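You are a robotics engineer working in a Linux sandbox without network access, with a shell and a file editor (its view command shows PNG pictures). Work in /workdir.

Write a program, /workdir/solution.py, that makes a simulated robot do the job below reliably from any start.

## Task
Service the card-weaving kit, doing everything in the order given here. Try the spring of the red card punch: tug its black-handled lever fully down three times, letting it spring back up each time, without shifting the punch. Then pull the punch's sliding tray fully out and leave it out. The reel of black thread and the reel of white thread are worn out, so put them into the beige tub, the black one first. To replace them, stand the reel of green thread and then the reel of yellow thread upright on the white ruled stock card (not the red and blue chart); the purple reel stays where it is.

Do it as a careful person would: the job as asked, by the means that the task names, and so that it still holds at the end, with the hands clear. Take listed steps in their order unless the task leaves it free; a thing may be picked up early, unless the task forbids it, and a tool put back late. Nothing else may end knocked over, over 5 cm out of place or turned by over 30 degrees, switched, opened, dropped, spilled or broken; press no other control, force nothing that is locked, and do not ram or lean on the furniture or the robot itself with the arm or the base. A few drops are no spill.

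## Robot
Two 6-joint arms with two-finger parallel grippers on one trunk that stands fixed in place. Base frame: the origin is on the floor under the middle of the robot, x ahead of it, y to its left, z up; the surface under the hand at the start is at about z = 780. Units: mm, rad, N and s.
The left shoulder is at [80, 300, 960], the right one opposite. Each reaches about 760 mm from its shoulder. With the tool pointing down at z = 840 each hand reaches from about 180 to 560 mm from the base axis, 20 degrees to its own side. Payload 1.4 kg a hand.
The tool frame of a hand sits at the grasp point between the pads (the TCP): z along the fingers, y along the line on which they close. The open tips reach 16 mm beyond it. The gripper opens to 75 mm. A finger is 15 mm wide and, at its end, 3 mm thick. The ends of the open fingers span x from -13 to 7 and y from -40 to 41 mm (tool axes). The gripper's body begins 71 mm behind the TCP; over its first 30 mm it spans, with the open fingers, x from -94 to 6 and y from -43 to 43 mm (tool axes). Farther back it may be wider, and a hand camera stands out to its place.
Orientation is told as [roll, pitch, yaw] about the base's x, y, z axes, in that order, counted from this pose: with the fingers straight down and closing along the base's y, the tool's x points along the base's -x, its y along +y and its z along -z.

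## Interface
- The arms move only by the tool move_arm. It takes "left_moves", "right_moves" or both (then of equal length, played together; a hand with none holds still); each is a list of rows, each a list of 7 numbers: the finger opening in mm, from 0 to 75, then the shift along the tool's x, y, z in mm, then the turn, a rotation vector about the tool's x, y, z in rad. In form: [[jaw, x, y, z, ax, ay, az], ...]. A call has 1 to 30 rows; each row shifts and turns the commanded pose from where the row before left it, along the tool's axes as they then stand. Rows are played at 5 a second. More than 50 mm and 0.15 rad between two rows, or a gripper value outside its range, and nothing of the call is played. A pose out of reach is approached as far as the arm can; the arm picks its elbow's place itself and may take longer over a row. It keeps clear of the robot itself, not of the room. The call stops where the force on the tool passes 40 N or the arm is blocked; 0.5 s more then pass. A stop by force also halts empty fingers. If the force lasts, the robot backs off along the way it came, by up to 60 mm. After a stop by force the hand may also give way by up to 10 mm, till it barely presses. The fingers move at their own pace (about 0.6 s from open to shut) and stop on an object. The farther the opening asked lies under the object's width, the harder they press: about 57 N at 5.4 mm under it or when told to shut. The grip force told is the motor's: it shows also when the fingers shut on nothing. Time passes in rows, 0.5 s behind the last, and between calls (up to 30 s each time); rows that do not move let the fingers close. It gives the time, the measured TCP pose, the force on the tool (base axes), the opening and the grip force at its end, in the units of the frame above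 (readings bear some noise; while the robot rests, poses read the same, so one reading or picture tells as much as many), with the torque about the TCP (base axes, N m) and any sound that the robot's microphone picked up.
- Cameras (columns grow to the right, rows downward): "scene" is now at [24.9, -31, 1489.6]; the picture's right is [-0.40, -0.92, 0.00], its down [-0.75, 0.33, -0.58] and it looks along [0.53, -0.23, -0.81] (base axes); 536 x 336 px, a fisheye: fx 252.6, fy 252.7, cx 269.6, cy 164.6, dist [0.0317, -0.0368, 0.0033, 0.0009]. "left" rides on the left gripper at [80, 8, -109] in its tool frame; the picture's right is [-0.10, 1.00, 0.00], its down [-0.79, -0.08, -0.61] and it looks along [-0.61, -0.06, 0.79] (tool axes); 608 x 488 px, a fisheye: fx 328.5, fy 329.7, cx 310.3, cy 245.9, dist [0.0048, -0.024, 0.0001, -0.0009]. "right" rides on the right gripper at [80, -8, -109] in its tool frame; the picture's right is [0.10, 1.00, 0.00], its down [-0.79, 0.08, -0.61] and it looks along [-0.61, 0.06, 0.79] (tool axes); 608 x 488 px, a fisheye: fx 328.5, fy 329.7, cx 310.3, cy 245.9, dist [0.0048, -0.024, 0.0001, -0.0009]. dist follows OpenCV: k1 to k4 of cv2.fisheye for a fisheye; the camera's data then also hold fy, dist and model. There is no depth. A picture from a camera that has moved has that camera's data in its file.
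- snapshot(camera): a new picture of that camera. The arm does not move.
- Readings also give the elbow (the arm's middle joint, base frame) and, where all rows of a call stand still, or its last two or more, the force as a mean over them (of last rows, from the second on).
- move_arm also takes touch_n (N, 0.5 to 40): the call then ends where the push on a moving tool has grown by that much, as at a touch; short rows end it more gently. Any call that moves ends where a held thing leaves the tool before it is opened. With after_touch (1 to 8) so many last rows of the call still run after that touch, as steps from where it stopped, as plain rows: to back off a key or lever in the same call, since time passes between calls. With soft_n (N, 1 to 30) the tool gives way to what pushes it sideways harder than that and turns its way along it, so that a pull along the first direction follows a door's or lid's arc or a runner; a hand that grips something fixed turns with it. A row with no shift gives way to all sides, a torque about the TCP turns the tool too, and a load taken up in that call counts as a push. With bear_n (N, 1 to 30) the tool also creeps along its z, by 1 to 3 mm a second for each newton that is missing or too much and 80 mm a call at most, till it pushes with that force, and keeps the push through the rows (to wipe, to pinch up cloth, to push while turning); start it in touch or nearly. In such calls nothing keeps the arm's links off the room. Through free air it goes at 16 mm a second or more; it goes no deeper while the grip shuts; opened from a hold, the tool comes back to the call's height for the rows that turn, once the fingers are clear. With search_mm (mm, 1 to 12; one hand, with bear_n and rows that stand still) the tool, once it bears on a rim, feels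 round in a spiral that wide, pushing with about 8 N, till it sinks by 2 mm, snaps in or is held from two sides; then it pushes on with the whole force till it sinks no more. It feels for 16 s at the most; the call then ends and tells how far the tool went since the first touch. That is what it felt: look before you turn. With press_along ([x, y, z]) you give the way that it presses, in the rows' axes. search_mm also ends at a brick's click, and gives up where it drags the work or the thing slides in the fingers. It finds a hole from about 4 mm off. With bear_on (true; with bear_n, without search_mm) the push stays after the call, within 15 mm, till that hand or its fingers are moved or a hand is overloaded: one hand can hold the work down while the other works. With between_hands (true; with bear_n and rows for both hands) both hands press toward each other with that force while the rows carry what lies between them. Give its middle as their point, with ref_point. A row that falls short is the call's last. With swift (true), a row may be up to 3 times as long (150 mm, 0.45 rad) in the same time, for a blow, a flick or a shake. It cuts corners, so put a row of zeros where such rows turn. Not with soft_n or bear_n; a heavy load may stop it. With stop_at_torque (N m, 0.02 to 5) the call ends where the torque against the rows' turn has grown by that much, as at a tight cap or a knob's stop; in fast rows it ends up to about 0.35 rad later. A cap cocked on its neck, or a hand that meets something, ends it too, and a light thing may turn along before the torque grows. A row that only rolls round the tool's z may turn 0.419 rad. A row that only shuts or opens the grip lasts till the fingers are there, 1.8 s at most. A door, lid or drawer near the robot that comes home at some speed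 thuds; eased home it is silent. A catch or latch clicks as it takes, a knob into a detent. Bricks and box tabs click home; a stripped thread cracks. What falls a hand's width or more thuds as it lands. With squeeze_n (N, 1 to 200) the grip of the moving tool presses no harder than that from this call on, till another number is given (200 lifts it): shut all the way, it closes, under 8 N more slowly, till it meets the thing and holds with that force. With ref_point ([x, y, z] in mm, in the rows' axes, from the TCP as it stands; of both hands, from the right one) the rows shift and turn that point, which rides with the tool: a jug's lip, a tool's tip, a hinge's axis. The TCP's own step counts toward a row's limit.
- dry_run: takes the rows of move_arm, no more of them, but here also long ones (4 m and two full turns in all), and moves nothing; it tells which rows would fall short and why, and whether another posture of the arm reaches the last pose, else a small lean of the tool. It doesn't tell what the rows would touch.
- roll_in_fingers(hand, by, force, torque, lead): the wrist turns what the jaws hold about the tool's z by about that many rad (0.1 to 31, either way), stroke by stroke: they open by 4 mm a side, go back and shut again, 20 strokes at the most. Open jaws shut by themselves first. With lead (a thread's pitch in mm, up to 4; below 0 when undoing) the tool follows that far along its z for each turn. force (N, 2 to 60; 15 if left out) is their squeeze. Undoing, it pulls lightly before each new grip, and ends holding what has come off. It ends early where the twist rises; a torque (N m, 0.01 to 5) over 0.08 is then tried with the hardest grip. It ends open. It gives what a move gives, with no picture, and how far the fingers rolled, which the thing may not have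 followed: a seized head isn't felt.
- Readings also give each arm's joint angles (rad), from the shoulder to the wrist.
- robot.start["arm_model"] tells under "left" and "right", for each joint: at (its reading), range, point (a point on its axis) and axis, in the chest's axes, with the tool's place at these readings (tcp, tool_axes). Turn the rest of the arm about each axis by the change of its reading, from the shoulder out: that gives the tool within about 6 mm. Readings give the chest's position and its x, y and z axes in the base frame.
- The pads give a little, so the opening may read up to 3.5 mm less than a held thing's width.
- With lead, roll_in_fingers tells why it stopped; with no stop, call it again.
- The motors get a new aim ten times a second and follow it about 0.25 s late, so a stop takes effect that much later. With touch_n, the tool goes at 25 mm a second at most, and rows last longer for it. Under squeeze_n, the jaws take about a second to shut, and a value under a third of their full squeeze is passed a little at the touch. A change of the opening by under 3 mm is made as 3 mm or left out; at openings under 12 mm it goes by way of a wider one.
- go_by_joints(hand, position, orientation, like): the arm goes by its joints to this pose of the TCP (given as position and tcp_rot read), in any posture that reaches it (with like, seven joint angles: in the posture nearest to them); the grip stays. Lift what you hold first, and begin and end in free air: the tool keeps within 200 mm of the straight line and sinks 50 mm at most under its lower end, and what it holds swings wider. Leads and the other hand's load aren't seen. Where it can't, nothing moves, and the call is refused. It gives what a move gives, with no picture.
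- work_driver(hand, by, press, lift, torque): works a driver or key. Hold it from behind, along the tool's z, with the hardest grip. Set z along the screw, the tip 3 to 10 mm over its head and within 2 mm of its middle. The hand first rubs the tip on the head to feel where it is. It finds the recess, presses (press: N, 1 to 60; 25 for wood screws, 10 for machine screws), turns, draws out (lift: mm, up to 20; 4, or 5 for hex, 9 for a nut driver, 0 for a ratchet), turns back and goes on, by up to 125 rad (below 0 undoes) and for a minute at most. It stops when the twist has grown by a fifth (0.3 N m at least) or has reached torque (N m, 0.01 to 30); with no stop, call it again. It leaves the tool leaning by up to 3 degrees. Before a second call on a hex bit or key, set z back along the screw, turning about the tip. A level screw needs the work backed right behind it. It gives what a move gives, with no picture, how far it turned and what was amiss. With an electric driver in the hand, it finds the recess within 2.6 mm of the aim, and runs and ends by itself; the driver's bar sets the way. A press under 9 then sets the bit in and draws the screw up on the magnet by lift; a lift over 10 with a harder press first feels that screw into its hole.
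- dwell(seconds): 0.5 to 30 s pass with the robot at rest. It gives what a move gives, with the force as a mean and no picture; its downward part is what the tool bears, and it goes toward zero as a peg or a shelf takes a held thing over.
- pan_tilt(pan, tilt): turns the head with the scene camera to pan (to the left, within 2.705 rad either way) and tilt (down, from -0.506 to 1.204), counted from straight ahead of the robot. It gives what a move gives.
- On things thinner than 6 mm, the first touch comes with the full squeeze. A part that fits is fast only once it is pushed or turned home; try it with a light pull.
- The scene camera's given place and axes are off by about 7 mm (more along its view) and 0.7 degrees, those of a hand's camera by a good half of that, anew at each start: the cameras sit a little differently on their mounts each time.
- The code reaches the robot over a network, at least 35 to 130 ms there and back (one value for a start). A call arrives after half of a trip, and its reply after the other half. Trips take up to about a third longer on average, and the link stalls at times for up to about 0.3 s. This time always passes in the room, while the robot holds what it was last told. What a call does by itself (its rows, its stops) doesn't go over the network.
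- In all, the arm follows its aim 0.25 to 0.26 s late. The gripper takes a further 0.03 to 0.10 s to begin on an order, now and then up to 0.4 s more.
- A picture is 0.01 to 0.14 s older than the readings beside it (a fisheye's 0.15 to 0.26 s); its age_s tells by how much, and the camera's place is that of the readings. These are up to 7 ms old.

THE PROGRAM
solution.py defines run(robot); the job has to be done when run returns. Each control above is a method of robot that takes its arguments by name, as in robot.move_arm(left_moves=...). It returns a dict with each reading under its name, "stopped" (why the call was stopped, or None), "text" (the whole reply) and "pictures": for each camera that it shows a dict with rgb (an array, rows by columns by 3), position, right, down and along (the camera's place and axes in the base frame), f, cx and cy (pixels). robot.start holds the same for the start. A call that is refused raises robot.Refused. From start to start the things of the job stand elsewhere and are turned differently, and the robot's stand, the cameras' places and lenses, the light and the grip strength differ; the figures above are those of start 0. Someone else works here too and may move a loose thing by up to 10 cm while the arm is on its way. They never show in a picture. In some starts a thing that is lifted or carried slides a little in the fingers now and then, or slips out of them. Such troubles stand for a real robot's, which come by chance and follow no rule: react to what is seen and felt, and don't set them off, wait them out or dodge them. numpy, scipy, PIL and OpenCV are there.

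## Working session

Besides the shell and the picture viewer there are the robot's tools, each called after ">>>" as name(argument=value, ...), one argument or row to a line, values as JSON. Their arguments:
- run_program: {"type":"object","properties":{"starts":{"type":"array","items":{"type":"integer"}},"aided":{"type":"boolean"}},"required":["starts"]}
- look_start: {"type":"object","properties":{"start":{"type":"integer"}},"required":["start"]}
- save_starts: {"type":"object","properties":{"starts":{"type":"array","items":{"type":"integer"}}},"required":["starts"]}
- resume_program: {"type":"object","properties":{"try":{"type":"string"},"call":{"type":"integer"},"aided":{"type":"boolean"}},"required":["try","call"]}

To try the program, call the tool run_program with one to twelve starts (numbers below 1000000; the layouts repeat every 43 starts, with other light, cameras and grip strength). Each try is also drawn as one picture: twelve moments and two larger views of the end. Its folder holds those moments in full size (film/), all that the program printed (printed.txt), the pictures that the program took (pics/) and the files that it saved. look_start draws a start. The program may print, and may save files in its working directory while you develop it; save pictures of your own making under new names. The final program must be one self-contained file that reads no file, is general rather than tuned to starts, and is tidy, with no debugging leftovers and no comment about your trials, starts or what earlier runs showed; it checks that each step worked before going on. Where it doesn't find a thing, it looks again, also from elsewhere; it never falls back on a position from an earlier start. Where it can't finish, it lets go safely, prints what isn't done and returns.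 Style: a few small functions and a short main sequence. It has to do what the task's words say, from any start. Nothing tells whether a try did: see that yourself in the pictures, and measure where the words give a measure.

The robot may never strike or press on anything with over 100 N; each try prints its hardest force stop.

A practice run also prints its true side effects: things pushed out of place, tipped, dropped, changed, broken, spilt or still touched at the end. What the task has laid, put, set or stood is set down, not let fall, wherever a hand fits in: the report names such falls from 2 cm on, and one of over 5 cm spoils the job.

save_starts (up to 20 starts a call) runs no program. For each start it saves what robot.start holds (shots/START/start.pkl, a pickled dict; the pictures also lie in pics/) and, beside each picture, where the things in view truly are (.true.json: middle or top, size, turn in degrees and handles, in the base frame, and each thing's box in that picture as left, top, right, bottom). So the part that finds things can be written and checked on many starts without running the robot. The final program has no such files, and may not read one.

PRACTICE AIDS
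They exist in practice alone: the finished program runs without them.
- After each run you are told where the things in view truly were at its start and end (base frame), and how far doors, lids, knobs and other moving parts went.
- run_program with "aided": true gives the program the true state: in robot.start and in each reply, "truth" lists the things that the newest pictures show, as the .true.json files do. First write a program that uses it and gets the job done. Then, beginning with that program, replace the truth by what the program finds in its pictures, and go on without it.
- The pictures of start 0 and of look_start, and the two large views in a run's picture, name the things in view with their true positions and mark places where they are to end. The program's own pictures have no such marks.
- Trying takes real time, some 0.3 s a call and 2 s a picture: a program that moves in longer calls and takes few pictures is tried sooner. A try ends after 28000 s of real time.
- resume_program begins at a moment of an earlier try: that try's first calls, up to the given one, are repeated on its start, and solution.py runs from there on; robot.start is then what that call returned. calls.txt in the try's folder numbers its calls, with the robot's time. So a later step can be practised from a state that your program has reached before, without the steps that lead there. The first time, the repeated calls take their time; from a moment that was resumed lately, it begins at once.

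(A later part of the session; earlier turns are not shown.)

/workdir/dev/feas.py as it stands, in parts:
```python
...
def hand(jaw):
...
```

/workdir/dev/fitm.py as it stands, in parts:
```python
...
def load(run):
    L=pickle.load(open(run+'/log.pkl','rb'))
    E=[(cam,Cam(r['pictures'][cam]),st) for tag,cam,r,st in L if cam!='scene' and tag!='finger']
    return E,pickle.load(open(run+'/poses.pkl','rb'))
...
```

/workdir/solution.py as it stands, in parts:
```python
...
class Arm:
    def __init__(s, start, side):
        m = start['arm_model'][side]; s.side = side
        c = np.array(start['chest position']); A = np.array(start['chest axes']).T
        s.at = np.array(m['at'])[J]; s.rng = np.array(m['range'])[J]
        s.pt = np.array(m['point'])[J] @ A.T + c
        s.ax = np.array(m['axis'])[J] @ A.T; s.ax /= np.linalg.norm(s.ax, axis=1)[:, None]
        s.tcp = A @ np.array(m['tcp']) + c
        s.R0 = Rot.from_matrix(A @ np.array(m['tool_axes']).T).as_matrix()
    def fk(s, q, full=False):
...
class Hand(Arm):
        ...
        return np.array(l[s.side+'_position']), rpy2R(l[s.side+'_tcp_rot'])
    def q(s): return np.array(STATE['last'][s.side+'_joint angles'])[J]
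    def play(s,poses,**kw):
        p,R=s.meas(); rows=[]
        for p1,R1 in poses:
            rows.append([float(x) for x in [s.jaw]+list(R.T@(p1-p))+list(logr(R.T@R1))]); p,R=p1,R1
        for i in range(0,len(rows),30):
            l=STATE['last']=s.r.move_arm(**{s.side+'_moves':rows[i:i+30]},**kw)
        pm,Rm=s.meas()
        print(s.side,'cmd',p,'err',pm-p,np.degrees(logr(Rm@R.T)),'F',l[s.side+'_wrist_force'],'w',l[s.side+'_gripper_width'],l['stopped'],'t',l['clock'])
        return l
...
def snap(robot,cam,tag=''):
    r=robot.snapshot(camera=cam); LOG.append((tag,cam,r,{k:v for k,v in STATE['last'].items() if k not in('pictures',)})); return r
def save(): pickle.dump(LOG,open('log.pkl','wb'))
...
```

```bash
mkdir -p /workdir/src; cd /workdir/src; cat > a_geometry.py <<'EOF'
"""Service the card-weaving kit: try the punch, pull its tray, bin two reels and stand two new ones.

The hands calibrate themselves on the grain of the table, find things by fitting their known
shapes to the pictures, and choose every pose by its reach and its clearance. Units: mm, rad, N.
"""
import itertools

import cv2
import numpy as np
from scipy.optimize import least_squares
from scipy.spatial.transform import Rotation

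TABLE = 780.0
X, Y, Z = np.eye(3)
rad = np.radians


class Failed(Exception):
    """A step that could not be done."""


# ---------------------------------------------------------------- geometry

def rigid(turn=(0, 0, 0), shift=(0, 0, 0)):
    """Poses (..., 4, 4) from rotation vectors and shifts."""
    turn, shift = np.broadcast_arrays(np.asarray(turn, float), np.asarray(shift, float))
    pose = np.zeros(turn.shape[:-1] + (4, 4))
    pose[..., :3, :3] = Rotation.from_rotvec(np.array(turn.reshape(-1, 3))).as_matrix().reshape(turn.shape + (3,))
    pose[..., :3, 3], pose[..., 3, 3] = shift, 1
    return pose


def about(axis, angle):
    return rigid(np.multiply.outer(angle, axis))


def carry(pose, points):
    """Points (n, 3) of a pose's frame in its parent frame."""
    return points @ pose[..., :3, :3].swapaxes(-1, -2) + pose[..., None, :3, 3]


def place(pose):
    return pose[..., :3, 3]


def between(a, b):
    """Shift and turn from pose a to pose b, in a's axes."""
    step = np.linalg.inv(a) @ b
    return place(step), Rotation.from_matrix(step[..., :3, :3]).as_rotvec()


def length(v):
    return np.linalg.norm(v, axis=-1)


def bearing(v):
    return np.arctan2(v[..., 1], v[..., 0])


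def grid(*axes):
    return np.stack(np.meshgrid(*axes, indexing="ij"), -1).reshape(-1, len(axes)).astype(float)


def attitude(yaw, tilt, lean=0.0):
    """Tool axes: fingers down, tilted towards the heading yaw, then leant sideways."""
    return about(Z, yaw) @ about(X, lean) @ about(Y, np.pi - np.asarray(tilt))
EOF
cat > b_shapes.py <<'EOF'


# ---------------------------------------------------------------- solid shapes

LEVER_PIVOT, LEVER_UP, LEVER_TRAVEL = (120, 0, 83), rad(40.4), rad(36)
TAB, TRAY_TRAVEL = np.array([-25.0, 0, 33]), 120.0
REEL_RADIUS, REEL_HALF = 14.0, 21.5


def lever_frame(pulled):
    """The lever in the punch's frame, its handle along -x."""
    return rigid(shift=LEVER_PIVOT) @ about(Y, LEVER_UP - np.asarray(pulled))


def outside(excess):
    return length(np.maximum(excess, 0)) + np.minimum(excess.max(-1), 0)


def box_gap(p, middle, half):
    return outside(np.abs(p - middle) - half)


def wall_gap(p, foot, rim, height):
    """Distance to the wall of a round vessel."""
    v, wall = np.stack([length(p[..., :2]) - foot, p[..., 2]], -1), np.array([rim - foot, height])
    return length(v - np.clip(v @ wall / (wall @ wall), 0, 1)[..., None] * wall) - 2


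def reel_gap(p):
    return outside(np.stack([length(p[..., :2]) - REEL_RADIUS, np.abs(p[..., 2]) - REEL_HALF], -1))


SOLIDS = {
    "punch": lambda p: np.minimum.reduce([box_gap(p, (0, 0, 7.5), (150, 55, 7.5)),
                                          box_gap(p, (75, 0, 30), (75, 54, 30)),
                                          box_gap(p, (116, 0, 77), (18, 16, 18))]),
    "lever": lambda p: box_gap(p, (-95, 0, 0), (95, 12, 8)),
    "tray": lambda p: np.minimum(box_gap(p, (0, 0, 0), (3, 17, 14)), box_gap(p, (70, 0, -12), (60, 43, 3))),
    "tub": lambda p: wall_gap(p, 49, 60.5, 94),
    "dish": lambda p: wall_gap(p, 32, 46.5, 32),
    "card": lambda p: p[..., 2],
}


def gap(things, balls):
    """Least distance from sets of balls (..., n, 4) to the table and the things."""
    points, least = balls[..., :3], balls[..., 2] - TABLE
    for name, pose in things.items():
        least = np.minimum(least, SOLIDS.get(name, reel_gap)((points - place(pose)) @ pose[:3, :3]))
    return (least - balls[..., 3]).min(-1)


def hand_parts(jaw):
    """Points on the two fingers and the palm, in the tool's frame."""
    z = np.r_[16:-20:-4, -20:-72:-10].astype(float)
    back = np.interp(-z, [-16, 2, 44, 55, 71], [-5, -21, -50, -62, -94])
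    thick = np.interp(-z, [-16, 10, 55], [2.5, 7, 23])
    finger = np.vstack([np.c_[6 + (back - 6) * across, jaw / 2 + thick * out, z]
                        for across, out in grid([0, 0.33, 0.67, 1], [0, 1])])
    return finger, finger * [1, -1, 1], grid(np.linspace(-94, 6, 6), np.linspace(-45, 45, 7), [-69, -101])


def hand_balls(jaw):
    """The whole hand, with its camera, stalk and wrist, as balls in the tool's frame."""
    points = np.vstack(hand_parts(jaw))
    stalk = [(x, 0, -112, 7) for x in range(-10, 80, 10)] + [(84, 0, -113, 21)]
    wrist = [(-44, 0, z, 34) for z in range(-110, -250, -30)] + [(-95, 0, -185, 38)]
    return np.vstack([np.c_[points, np.zeros(len(points))], stalk, wrist])


def ring(radius, z, count=12):
    angle = np.arange(count) * 2 * np.pi / count
    return np.c_[radius * np.cos(angle), radius * np.sin(angle), np.full(count, z)]


REEL_POINTS = np.vstack([ring(REEL_RADIUS, z) for z in (-REEL_HALF, 0, REEL_HALF)])
EOF
cat > c_camera.py <<'EOF'


# ---------------------------------------------------------------- pictures

def camera_pose(picture):
    axes = np.transpose([picture["right"], picture["down"], picture["along"]])
    return rigid(Rotation.from_matrix(axes).as_rotvec(), picture["position"])


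class View:
    """A picture with its fisheye lens and its camera's pose."""

    def __init__(self, picture):
        self.rgb, self.pose = np.ascontiguousarray(picture["rgb"]), camera_pose(picture)
        self.focal = np.array([picture["f"], picture.get("fy", picture["f"])], np.float32)
        self.centre = np.array([picture["cx"], picture["cy"]], np.float32)
        self.dist = [float(k) for k in picture.get("dist", (0, 0, 0, 0))]
        self.free = np.ones(self.rgb.shape[:2], np.uint8)

    def pixels(self, points, pose=None):
        """Where points show; far outside the picture if they lie beyond the lens's field."""
        pose = (self.pose if pose is None else pose).astype(np.float32)
        p = (np.asarray(points, np.float32) - place(pose)) @ pose[:3, :3]
        off = np.hypot(p[..., 0], p[..., 1]) + 1e-6
        angle = np.arctan2(off, p[..., 2])
        (k1, k2, k3, k4), a = self.dist, angle * angle
        bent = np.where(angle < 1.0, angle * (1 + a * (k1 + a * (k2 + a * (k3 + a * k4)))), 9)
        return p[..., :2] * (bent / off)[..., None] * self.focal + self.centre

    def read(self, image, points):
        """An image's values at points (m, n, 3), NaN where they are out of sight."""
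        return cv2.remap(image, self.pixels(points), None, cv2.INTER_LINEAR, borderValue=(np.nan,) * 4)

    def hide(self, points):
        """Mark what lies behind a convex body as out of sight."""
        uv = self.pixels(points)
        uv = uv[length(uv - self.centre) < 2 * self.focal[0]]
        if len(uv) > 2:
            hull = cv2.convexHull(uv.astype(np.int32))
            cv2.fillConvexPoly(self.free, hull, 0)
            cv2.polylines(self.free, [hull], True, 0, 9)

    def find_grain(self):
        """Features of the table's grain, found in a plan view: places, descriptors and camera rays."""
        middle = place(self.pose) + 150 * self.pose[:3, 2]
        steps = np.arange(-320.0, 320)
        plane = grid(middle[0] + steps, middle[1] + steps, [TABLE]).reshape(640, 640, 3)
        grey = np.log(self.rgb.mean(2, dtype=np.float32) + 8)
        seen = self.read(self.free.astype(np.float32), plane) == 1
        seen &= length(plane - place(self.pose)) < 2.8 * (self.pose[2, 3] - TABLE)
        plan = np.nan_to_num(self.read(grey, plane), nan=float(grey.mean()))
        plan = np.clip(128 + 400 * (plan - cv2.GaussianBlur(plan, (0, 0), 12)), 0, 255).astype(np.uint8)
        sift = cv2.SIFT_create(1500, contrastThreshold=0.03, edgeThreshold=20, enable_precise_upscale=True)
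        keys = sift.detect(plan, cv2.erode(seen.astype(np.uint8), np.ones((9, 9))))
        keys = [cv2.KeyPoint(*k.pt, k.size, 0, 0, k.octave) for k in {k.pt: k for k in keys}.values()]
        keys, self.marks = sift.compute(plan, keys)
        self.spots = np.array([plane[0, 0] + (k.pt[1], k.pt[0], 0) for k in keys]).reshape(-1, 3)
        self.rays = (self.spots - place(self.pose)) @ self.pose[:3, :3]


def shared_grain(a, b):
    """Camera rays of up to 40 spots of the table that two views share."""
    if min(len(a.spots), len(b.spots)) < 20:
        return None
    near = (length(a.spots[:, None, :2] - b.spots[None, :, :2]) < 60).astype(np.uint8)
    found = cv2.BFMatcher().knnMatch(a.marks, b.marks, 2, mask=near)
    pairs = np.array([(m[0].queryIdx, m[0].trainIdx) for m in found
                      if len(m) == 2 and m[0].distance < 0.8 * m[1].distance])
    if len(pairs) < 25:
        return None
    _, fits = cv2.findHomography(a.spots[pairs[:, 0], :2], b.spots[pairs[:, 1], :2], cv2.RANSAC, 1.5)
    if fits is None or fits.sum() < 25:
        return None
    pairs = pairs[fits[:, 0] > 0]
    pairs = pairs[::len(pairs) // 40 + 1]
    return a.rays[pairs[:, 0]], b.rays[pairs[:, 1]]


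def on_table(pose, rays):
    rays = rays @ pose[:3, :3].T
    return place(pose) + rays * (TABLE - pose[2, 3]) / rays[:, 2:]


def find_fingertip(views, expected):
    """The pixel of an open fingertip: the top of what stays dark in all the views."""
    corner = np.round(expected).astype(int) - 25
    crops = [v.rgb[corner[1]:corner[1] + 60, corner[0]:corner[0] + 50].mean(2) for v in views]
    grey = cv2.resize(np.percentile(crops, 70, axis=0), None, fx=4, fy=4, interpolation=cv2.INTER_CUBIC)
    dark = grey < (np.percentile(grey, 4) + np.median(grey[:60])) / 2
    _, labels, stats, _ = cv2.connectedComponentsWithStats(dark.astype(np.uint8))
    rows, columns = np.nonzero(labels == 1 + stats[1:, cv2.CC_STAT_AREA].argmax())
    return corner + (np.array([columns[rows < rows.min() + 8].mean(), rows.min()]) + 0.5) / 4 - 0.5
EOF
cat > d_hand.py <<'EOF'


# ---------------------------------------------------------------- arms

JOINTS = [0, 1, 3, 4, 5, 6]
OPEN = 75.0
FINGERTIPS = np.array([[5.0, -38.7, 16.0], [5.0, 38.7, 16.0]])
# Likely size of the errors of: joint readings, arm base (turn, shift), tool length, camera mount (turn, shift).
ERROR_SIZES = np.r_[rad([0.8, 0.4, 0.6, 3.5, 3.5, 3.5]), rad([0.3, 0.4, 0.1]), [10, 10, 8], [2, 2, 4],
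                    rad([0.3] * 3), [4] * 3]


class Hand:
    """One arm: its kinematics, corrected by the errors found from its camera, and its moves."""

    def __init__(self, robot, side):
        start, model = robot.start, robot.start["arm_model"][side]
        chest = rigid(Rotation.from_matrix(np.transpose(start["chest axes"])).as_rotvec(), start["chest position"])
        self.robot, self.side, self.reading = robot, side, start
        self.at, self.limits = np.array(model["at"])[JOINTS], np.array(model["range"])[JOINTS]
        self.limits += [0.06, -0.06]
        self.limits[2, 0] = 0.45  # short of the stretched elbow
        self.points = carry(chest, np.array(model["point"])[JOINTS])
        self.axes = np.array(model["axis"])[JOINTS] @ chest[:3, :3].T
        self.tool_at = chest @ rigid(Rotation.from_matrix(np.transpose(model["tool_axes"])).as_rotvec(), model["tcp"])
        self.mount = np.linalg.inv(self.nominal(self.q)) @ camera_pose(start["pictures"][side])
        self.errors, self.aim = np.zeros(len(ERROR_SIZES)), self.q
        self.jaw, self.load, self.tips = OPEN, None, None

    def told(self, name):
        return np.array(self.reading[f"{self.side}_{name}"])

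    @property
    def q(self):
        return self.told("joint angles")[JOINTS]

    def links(self, q):
        steps = rigid(self.axes * (q - self.at)[..., None], self.points) @ rigid(shift=-self.points)
        return list(itertools.accumulate(np.moveaxis(steps, -3, 0), np.matmul))

    def nominal(self, q):
        """The tool's pose as the robot reckons it."""
        return self.links(q)[-1] @ self.tool_at

    def base(self):
        return rigid(self.errors[6:9], self.points[0] + self.errors[9:12]) @ rigid(shift=-self.points[0])

    def tool(self, q=None):
        """The tool's true pose."""
        q = self.q if q is None else q
        return self.base() @ self.nominal(q + self.errors[:6]) @ rigid(shift=self.errors[12:15])

    def lens(self):
        """The camera's true pose in the tool's frame."""
        return self.mount @ rigid(self.errors[15:18], self.errors[18:21])

    def heading(self, point):
        return bearing(point - self.points[0])

    def solve(self, poses):
        """Joint readings that give true tool poses (n, 4, 4), and which of them are in reach."""
        goals = np.linalg.inv(self.base()) @ poses @ rigid(shift=-self.errors[12:15])
        q = np.tile(self.at, (len(goals), 1))
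        q[:, 0] = self.axes[0, 2] * self.heading(place(goals))
        q[:, 5] = 0
        for _ in range(30):
            links = np.stack(self.links(q + self.errors[:6]), 1)
            now = links[:, -1] @ self.tool_at
            shift, turn = between(now, goals)
            axes = np.einsum("njab,jb->nja", links[..., :3, :3], self.axes)
            arms = place(now)[:, None] - np.einsum("njab,jb->nja", links[..., :3, :3], self.points) - place(links)
            effect = np.concatenate([np.cross(axes, arms) @ now[:, :3, :3], 200 * axes @ now[:, :3, :3]], 2)
            miss = np.c_[shift, 200 * turn]
            step = np.linalg.solve(effect @ effect.swapaxes(1, 2) + 25 * np.eye(6), effect @ miss[..., None])[..., 0]
            q = np.clip(q + step / np.maximum(1, np.abs(step).max(1, keepdims=True) / 0.4), *self.limits.T)
        return q, length(miss) < 0.5

    def room(self, things, poses, jaw=None):
        """Clearance of the hand, with what it holds, at tool poses."""
        balls = hand_balls(self.jaw if jaw is None else jaw)
        if self.load is not None:
            balls = np.vstack([balls, np.c_[carry(self.load, REEL_POINTS), np.zeros(len(REEL_POINTS))]])
        points = carry(poses, balls[:, :3])
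        return gap(things, np.concatenate([points, np.broadcast_to(balls[:, 3:], points[..., :1].shape)], -1))

    def play(self, path, **options):
        """Command a row for each set of joint angles. Returns why the arm stopped early, if it did."""
        poses = self.nominal(np.vstack([self.aim, path]))
        rows = np.c_[(np.full(len(path), self.jaw), *between(poses[:-1], poses[1:]))].tolist()
        for first in range(0, len(rows), 30):
            self.reading = self.robot.move_arm(**{f"{self.side}_moves": rows[first:first + 30]}, **options)
            if self.reading["stopped"]:
                self.aim = self.q
                return self.reading["stopped"]
        self.aim = np.array(path[-1])
        return None

    def glide(self, way, pace=40.0, **options):
        """Ease through joint waypoints at up to pace mm a row."""
        way = np.vstack([self.aim, way])
        fine = np.vstack([np.linspace(a, b, 10, endpoint=False) for a, b in zip(way, way[1:])] + [way[-1]])
        poses = self.nominal(fine)
        shift, turn = between(poses[:-1], poses[1:])
        done = np.r_[0, np.cumsum(np.maximum(length(shift), 320 * length(turn)) + 1e-6)]
        count = int(done[-1] / pace) + 3
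        stops = np.cumsum(np.minimum(np.minimum(np.arange(count), np.arange(count)[::-1]) + 1, 3))
        return self.play(np.transpose([np.interp(stops / stops[-1] * done[-1], done, j) for j in fine.T]), **options)

    def settle(self, q, within=1.2):
        """Take up what friction leaves between the joints and q."""
        for _ in range(6):
            shift, turn = between(self.nominal(self.q), self.nominal(q))
            if length(shift) < within and length(turn) < 0.02:
                break
            if self.glide([self.aim + np.clip(q - self.q, -0.03, 0.03)]):
                break

    def grip(self, jaw, force=200):
        """Set the fingers; returns their opening."""
        self.jaw = float(jaw)
        self.play([self.aim] * 3, squeeze_n=force)
        return float(self.told("gripper_width"))

    def view(self):
        """A picture from the hand at rest."""
        self.reading = self.robot.dwell(seconds=0.5)
        view = View(self.robot.snapshot(camera=self.side)["pictures"][self.side])
        view.hand, view.q, view.pose = self, self.q, self.tool() @ self.lens()
        parts = list(hand_parts(float(self.told("gripper_width"))))
        if self.load is not None:
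            parts.append(carry(self.load, REEL_POINTS))
        for part in parts:
            view.hide(carry(self.tool(), part))
        view.free[int(view.pixels(carry(self.tool(), np.array([[6.0, 0, -72]])))[0, 1]):] = 0
        return view


def calibrate(hand, views, ties):
    """Fit the arm's errors so that its views agree on the table's grain and show the fingertips where they are."""
    own = [v for v in views if v.hand is hand]
    ties = [tie for tie in ties if hand in (tie[0].hand, tie[1].hand)]

    def misfit(scaled):
        hand.errors = scaled * ERROR_SIZES
        for view, tool in zip(own, hand.tool(np.array([v.q for v in own])) @ hand.lens()):
            view.pose = tool
        parts = [scaled]
        for a, b, rays_a, rays_b in ties:
            here, there = on_table(a.pose, rays_a), on_table(b.pose, rays_b)
            spread = 0.015 * (length(here - place(a.pose)) + length(there - place(b.pose)))
            apart = (here - there)[:, :2] / spread[:, None]
            parts.append((apart / (1 + 4 * length(apart)[:, None] ** 2) ** 0.25).ravel())
        if hand.tips is not None:
            parts.append(2 * (own[0].pixels(FINGERTIPS, hand.lens()) - hand.tips).ravel())
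        return np.concatenate(parts)

    def slopes(scaled):
        now = misfit(scaled)
        return np.transpose([(misfit(scaled + step) - now) / 0.01 for step in 0.01 * np.eye(len(scaled))])

    misfit(least_squares(misfit, hand.errors / ERROR_SIZES, slopes, max_nfev=25, ftol=1e-4).x)
EOF
cat > /tmp/w0.py <<'EOF'


# heading from the middle of the sweep, tilt, yaw, lean (degrees); reach and height (mm)
SURVEY = [(-32, 8, 10, 0, 330, 200), (-24, 32, 30, -12, 520, 190), (-12, 12, -35, 14, 390, 170),
          (0, 0, 50, 0, 280, 170), (2, 34, -10, 0, 540, 180), (14, 14, 30, -16, 400, 200),
          (24, 30, -35, 12, 490, 200), (32, 6, -15, 0, 330, 190)]


class Bench:
    def __init__(self, robot):
        self.robot, self.things, self.views, self.ties = robot, {}, [], []
        self.hands = [Hand(robot, side) for side in ("right", "left")]

    def look(self, hand, fit=True):
        view = hand.view()
        view.find_grain()
        for other in sorted(self.views, key=lambda v: length(place(v.pose) - place(view.pose)))[:5]:
            shared = shared_grain(view, other)
            if shared:
                self.ties.append((view, other, *shared))
        self.views.append(view)
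        if fit:
            calibrate(hand, self.views, self.ties)
        return view

    def travel(self, hand, q, pace=40.0):
        along = np.linspace(0, 1, 25)[:, None]
        ways = np.array([hand.aim + along * (q - hand.aim) - lift * np.sin(np.pi * along) ** 0.5 * np.eye(6)[1]
                         for lift in (0, 0.1, 0.2, 0.35, 0.5, 0.7)])
        poses = hand.tool(ways)
        room = np.minimum(hand.room(self.things, poses), hand.room({}, poses) - 90)
        way = ways[np.minimum(room.min(1), min(25, room[0, 0] - 1, room[0, -1] - 1)).argmax()]
        return hand.glide(way[1:], pace)

    def park(self, hand):
        yaw = hand.heading(place(hand.tool_at)) + rad(25) * np.sign(hand.points[0, 1])
        pose = rigid(shift=[*hand.points[0, :2], TABLE + 210]) @ about(Z, yaw) @ rigid(shift=250 * X) @ attitude(0, rad(5))
        self.travel(hand, hand.solve(pose[None])[0][0])

    def survey(self, hand):
        start, punch = hand.heading(place(hand.tool_at)), hand.heading(place(self.things["punch"]))
        views = []
        for heading, tilt, yaw, lean, reach, height in SURVEY:
            pose = (rigid(shift=[*hand.points[0, :2], TABLE + height]) @ about(Z, (start + punch) / 2 + rad(heading))
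                    @ rigid(shift=reach * X) @ attitude(rad(yaw), rad(tilt), rad(lean)))
            q, ok = hand.solve(pose[None]); q = q[0]
            if not ok[0]: print('survey pose out of reach', heading)
            while hand.room(self.things, hand.tool(q)) < 45:
                q[1] -= 0.03
            self.travel(hand, q)
            views.append(self.look(hand, fit=False))
        hand.tips = np.array([find_fingertip(views, uv) for uv in views[0].pixels(FINGERTIPS, hand.lens())])
        calibrate(hand, self.views, self.ties)
        self.park(hand)

import pickle, time
np.set_printoptions(precision=2, suppress=True, linewidth=160)
def dump(b, extra):
    def vd(v):
        d = {k: x for k, x in v.__dict__.items() if k not in ('hand', 'marks', 'spots', 'rays')}
        d['side'] = v.hand.side if hasattr(v, 'hand') else 'scene'
        return d
    pickle.dump(dict(views=[vd(v) for v in b.views], ties=[(b.views.index(a), b.views.index(c), r, s) for a, c, r, s in b.ties],
        hands={h.side: dict(errors=h.errors, tips=h.tips) for h in b.hands}, scene=[vd(v) for v in extra['scene']], truth=extra['truth'],
        start={k: v for k, v in b.robot.start.items()}), open('data.pkl', 'wb'))
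def run(robot):
    b = Bench(robot)
    for h in b.hands:
        h.glide(h.solve((rigid(shift=[-30, 0, 70]) @ h.tool())[None])[0])
    for h in b.hands: b.park(h)
    scene = []; truth = {}
    for pan in (0, -0.8):
        robot.pan_tilt(pan=pan, tilt=0.9); robot.dwell(seconds=0.5)
        r = robot.snapshot(camera='scene'); scene.append(View(r['pictures']['scene']))
        for t in r['truth']: truth[t['name'], tuple(t['centre'])] = t
    t = [t for t in truth.values() if t['name'] == 'card punch lever'][0]
    yaw = np.arctan2(t['axis'][0], -t['axis'][1])
    P = rigid(shift=[*t['pivot'][:2], TABLE]) @ about(Z, yaw) @ rigid(shift=-120 * X)
    b.things.update(punch=P, lever=P @ lever_frame(0))
    t0 = time.process_time()
    for h in b.hands:
        if length((place(P) - h.points[0])[:2]) < 880: b.survey(h)
    dump(b, dict(scene=scene, truth=list(truth.values())))
    print('ties', len(b.ties), 'cpu', round(time.process_time() - t0))
EOF
cp /tmp/w0.py ../dev/w0.py; cat a_geometry.py b_shapes.py c_camera.py d_hand.py ../dev/w0.py > ../solution.py; cd ..; python3 -c "
import pickle,solution as S,numpy as np,time
class R: start=pickle.load(open('shots/0/start.pkl','rb'))
b=S.Bench(R)
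for h in b.hands:
    print(h.tool(),h.mount)
    for heading, tilt, yaw, lean, reach, height in S.SURVEY:
        pose = (S.rigid(shift=[*h.points[0, :2], 780 + height]) @ S.about(S.Z, S.rad(heading))@ S.rigid(shift=reach * S.X) @ S.attitude(S.rad(yaw), S.rad(tilt), S.rad(lean)))
        t=time.time();print(h.solve(pose[None]),h.room({},pose),time.time()-t)
"
```

```text
[[  -1.     -0.01   -0.01  393.8 ]
 [  -0.01    1.     -0.01 -300.12]
 [   0.01   -0.01   -1.    884.75]
 [   0.      0.      0.      1.  ]] [[   0.1    -0.79   -0.61   80.06]
 [   1.      0.08    0.06   -7.52]
 [   0.     -0.61    0.79 -110.07]
 [   0.      0.      0.      1.  ]]
(array([[-0.55,  0.26,  1.52,  1.23,  1.55, -0.16]]), array([ True])) 183.3206722943745 0.004603385925292969
(array([[-0.41,  0.59,  1.17,  0.8 ,  1.46, -0.54]]), array([ True])) 165.30123745693913 0.004149198532104492
(array([[-0.31,  0.32,  1.59,  0.93,  1.46,  0.55]]), array([ True])) 143.92723023920746 0.00409388542175293
(array([[ 0.11,  0.15,  1.78,  1.21,  1.57, -0.76]]), array([ True])) 154.0 0.00410771369934082
(array([[0.06, 0.71, 1.  , 0.84, 1.68, 0.16]]), array([ True])) 163.38024141829487 0.004004240036010742
(array([[ 0.36,  0.32,  1.47,  1.01,  1.72, -0.47]]), array([ True])) 172.65587441099922 0.004025697708129883
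(array([[0.41, 0.48, 1.28, 0.83, 1.71, 0.62]]), array([ True])) 175.19547883090786 0.003985166549682617
(array([[0.54, 0.29, 1.52, 1.23, 1.6 , 0.24]]), array([ True])) 173.46047889450176 0.004060029983520508
[[ -1.     0.     0.   396.42]
 [  0.     1.     0.01 302.43]
 [ -0.     0.01  -1.   885.47]
 [  0.     0.     0.     1.  ]] [[  -0.1    -0.79   -0.61   78.98]
 [   1.     -0.08   -0.06    8.1 ]
 [   0.     -0.61    0.79 -108.12]
 [   0.      0.      0.      1.  ]]
(array([[0.55, 0.26, 1.52, 1.23, 1.59, 0.16]]), array([ True])) 183.3206722943745 0.004012107849121094
(array([[0.41, 0.59, 1.17, 0.8 , 1.68, 0.54]]), array([ True])) 165.30123745693913 0.00397944450378418
(array([[ 0.31,  0.32,  1.59,  0.93,  1.68, -0.55]]), array([ True])) 143.92723023920746 0.004062652587890625
(array([[-0.11,  0.15,  1.78,  1.21,  1.57,  0.76]]), array([ True])) 154.0 0.004019498825073242
(array([[-0.06,  0.71,  1.  ,  0.84,  1.46, -0.16]]), array([ True])) 163.38024141829487 0.004011869430541992
(array([[-0.36,  0.32,  1.47,  1.01,  1.42,  0.47]]), array([ True])) 172.65587441099922 0.003998517990112305
(array([[-0.41,  0.48,  1.28,  0.83,  1.43, -0.62]]), array([ True])) 175.19547883090786 0.00404047966003418
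(array([[-0.54,  0.29,  1.52,  1.23,  1.55, -0.24]]), array([ True])) 173.46047889450176 0.004103660583496094
```

```bash
cd /workdir; ls; ls src dev runs; wc -l src/* dev/*.py; cat src/a_geometry.py src/b_shapes.py
```

```text
dev
pics
runs
shots
solution.py
src
start0
tmp
dev:
ba.py
ba2.py
cam.py
close.pkl
feas.py
fing.py
fing2.py
fitm.py
fitm2.py
kin.py
meas.py
meas2.py
mont.py
p1.py
p2.py
p3.py
probe_lib.py
w0.py

runs:
002_start1
004_start0
005_start0
006_start0
006_start2
006_start5
006_start9

src:
a_geometry.py
b_shapes.py
c_camera.py
d_hand.py
   66 src/a_geometry.py
   76 src/b_shapes.py
   92 src/c_camera.py
  161 src/d_hand.py
   53 dev/ba.py
   66 dev/ba2.py
   20 dev/cam.py
   58 dev/feas.py
   18 dev/fing.py
   20 dev/fing2.py
   36 dev/fitm.py
   29 dev/fitm2.py
   38 dev/kin.py
   41 dev/meas.py
   15 dev/meas2.py
   16 dev/mont.py
   30 dev/p1.py
   33 dev/p2.py
   23 dev/p3.py
   42 dev/probe_lib.py
   84 dev/w0.py
 1017 total
"""Service the card-weaving kit: try the punch, pull its tray, bin two reels and stand two new ones.

The hands calibrate themselves on the grain of the table, find things by fitting their known
shapes to the pictures, and choose every pose by its reach and its clearance. Units: mm, rad, N.
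"""
import itertools

import cv2
import numpy as np
from scipy.optimize import least_squares
from scipy.spatial.transform import Rotation

TABLE = 780.0
X, Y, Z = np.eye(3)
rad = np.radians


class Failed(Exception):
    """A step that could not be done."""


# ---------------------------------------------------------------- geometry

def rigid(turn=(0, 0, 0), shift=(0, 0, 0)):
    """Poses (..., 4, 4) from rotation vectors and shifts."""
    turn, shift = np.broadcast_arrays(np.asarray(turn, float), np.asarray(shift, float))
    pose = np.zeros(turn.shape[:-1] + (4, 4))
    pose[..., :3, :3] = Rotation.from_rotvec(np.array(turn.reshape(-1, 3))).as_matrix().reshape(turn.shape + (3,))
    pose[..., :3, 3], pose[..., 3, 3] = shift, 1
    return pose


def about(axis, angle):
    return rigid(np.multiply.outer(angle, axis))


def carry(pose, points):
    """Points (n, 3) of a pose's frame in its parent frame."""
    return points @ pose[..., :3, :3].swapaxes(-1, -2) + pose[..., None, :3, 3]


def place(pose):
    return pose[..., :3, 3]


def between(a, b):
    """Shift and turn from pose a to pose b, in a's axes."""
    step = np.linalg.inv(a) @ b
    return place(step), Rotation.from_matrix(step[..., :3, :3]).as_rotvec()


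def length(v):
    return np.linalg.norm(v, axis=-1)


def bearing(v):
    return np.arctan2(v[..., 1], v[..., 0])


def grid(*axes):
    return np.stack(np.meshgrid(*axes, indexing="ij"), -1).reshape(-1, len(axes)).astype(float)


def attitude(yaw, tilt, lean=0.0):
    """Tool axes: fingers down, tilted towards the heading yaw, then leant sideways."""
    return about(Z, yaw) @ about(X, lean) @ about(Y, np.pi - np.asarray(tilt))


# ---------------------------------------------------------------- solid shapes

LEVER_PIVOT, LEVER_UP, LEVER_TRAVEL = (120, 0, 83), rad(40.4), rad(36)
TAB, TRAY_TRAVEL = np.array([-25.0, 0, 33]), 120.0
REEL_RADIUS, REEL_HALF = 14.0, 21.5


def lever_frame(pulled):
    """The lever in the punch's frame, its handle along -x."""
    return rigid(shift=LEVER_PIVOT) @ about(Y, LEVER_UP - np.asarray(pulled))


def outside(excess):
    return length(np.maximum(excess, 0)) + np.minimum(excess.max(-1), 0)


def box_gap(p, middle, half):
    return outside(np.abs(p - middle) - half)


def wall_gap(p, foot, rim, height):
    """Distance to the wall of a round vessel."""
    v, wall = np.stack([length(p[..., :2]) - foot, p[..., 2]], -1), np.array([rim - foot, height])
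    return length(v - np.clip(v @ wall / (wall @ wall), 0, 1)[..., None] * wall) - 2


def reel_gap(p):
    return outside(np.stack([length(p[..., :2]) - REEL_RADIUS, np.abs(p[..., 2]) - REEL_HALF], -1))


SOLIDS = {
    "punch": lambda p: np.minimum.reduce([box_gap(p, (0, 0, 7.5), (150, 55, 7.5)),
                                          box_gap(p, (75, 0, 30), (75, 54, 30)),
                                          box_gap(p, (116, 0, 77), (18, 16, 18))]),
    "lever": lambda p: box_gap(p, (-95, 0, 0), (95, 12, 8)),
    "tray": lambda p: np.minimum(box_gap(p, (0, 0, 0), (3, 17, 14)), box_gap(p, (70, 0, -12), (60, 43, 3))),
    "tub": lambda p: wall_gap(p, 49, 60.5, 94),
    "dish": lambda p: wall_gap(p, 32, 46.5, 32),
    "card": lambda p: p[..., 2],
}


def gap(things, balls):
    """Least distance from sets of balls (..., n, 4) to the table and the things."""
    points, least = balls[..., :3], balls[..., 2] - TABLE
    for name, pose in things.items():
        least = np.minimum(least, SOLIDS.get(name, reel_gap)((points - place(pose)) @ pose[:3, :3]))
    return (least - balls[..., 3]).min(-1)


def hand_parts(jaw):
    """Points on the two fingers and the palm, in the tool's frame."""
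    z = np.r_[16:-20:-4, -20:-72:-10].astype(float)
    back = np.interp(-z, [-16, 2, 44, 55, 71], [-5, -21, -50, -62, -94])
    thick = np.interp(-z, [-16, 10, 55], [2.5, 7, 23])
    finger = np.vstack([np.c_[6 + (back - 6) * across, jaw / 2 + thick * out, z]
                        for across, out in grid([0, 0.33, 0.67, 1], [0, 1])])
    return finger, finger * [1, -1, 1], grid(np.linspace(-94, 6, 6), np.linspace(-45, 45, 7), [-69, -101])


def hand_balls(jaw):
    """The whole hand, with its camera, stalk and wrist, as balls in the tool's frame."""
    points = np.vstack(hand_parts(jaw))
    stalk = [(x, 0, -112, 7) for x in range(-10, 80, 10)] + [(84, 0, -113, 21)]
    wrist = [(-44, 0, z, 34) for z in range(-110, -250, -30)] + [(-95, 0, -185, 38)]
    return np.vstack([np.c_[points, np.zeros(len(points))], stalk, wrist])


def ring(radius, z, count=12):
    angle = np.arange(count) * 2 * np.pi / count
    return np.c_[radius * np.cos(angle), radius * np.sin(angle), np.full(count, z)]


REEL_POINTS = np.vstack([ring(REEL_RADIUS, z) for z in (-REEL_HALF, 0, REEL_HALF)])
```

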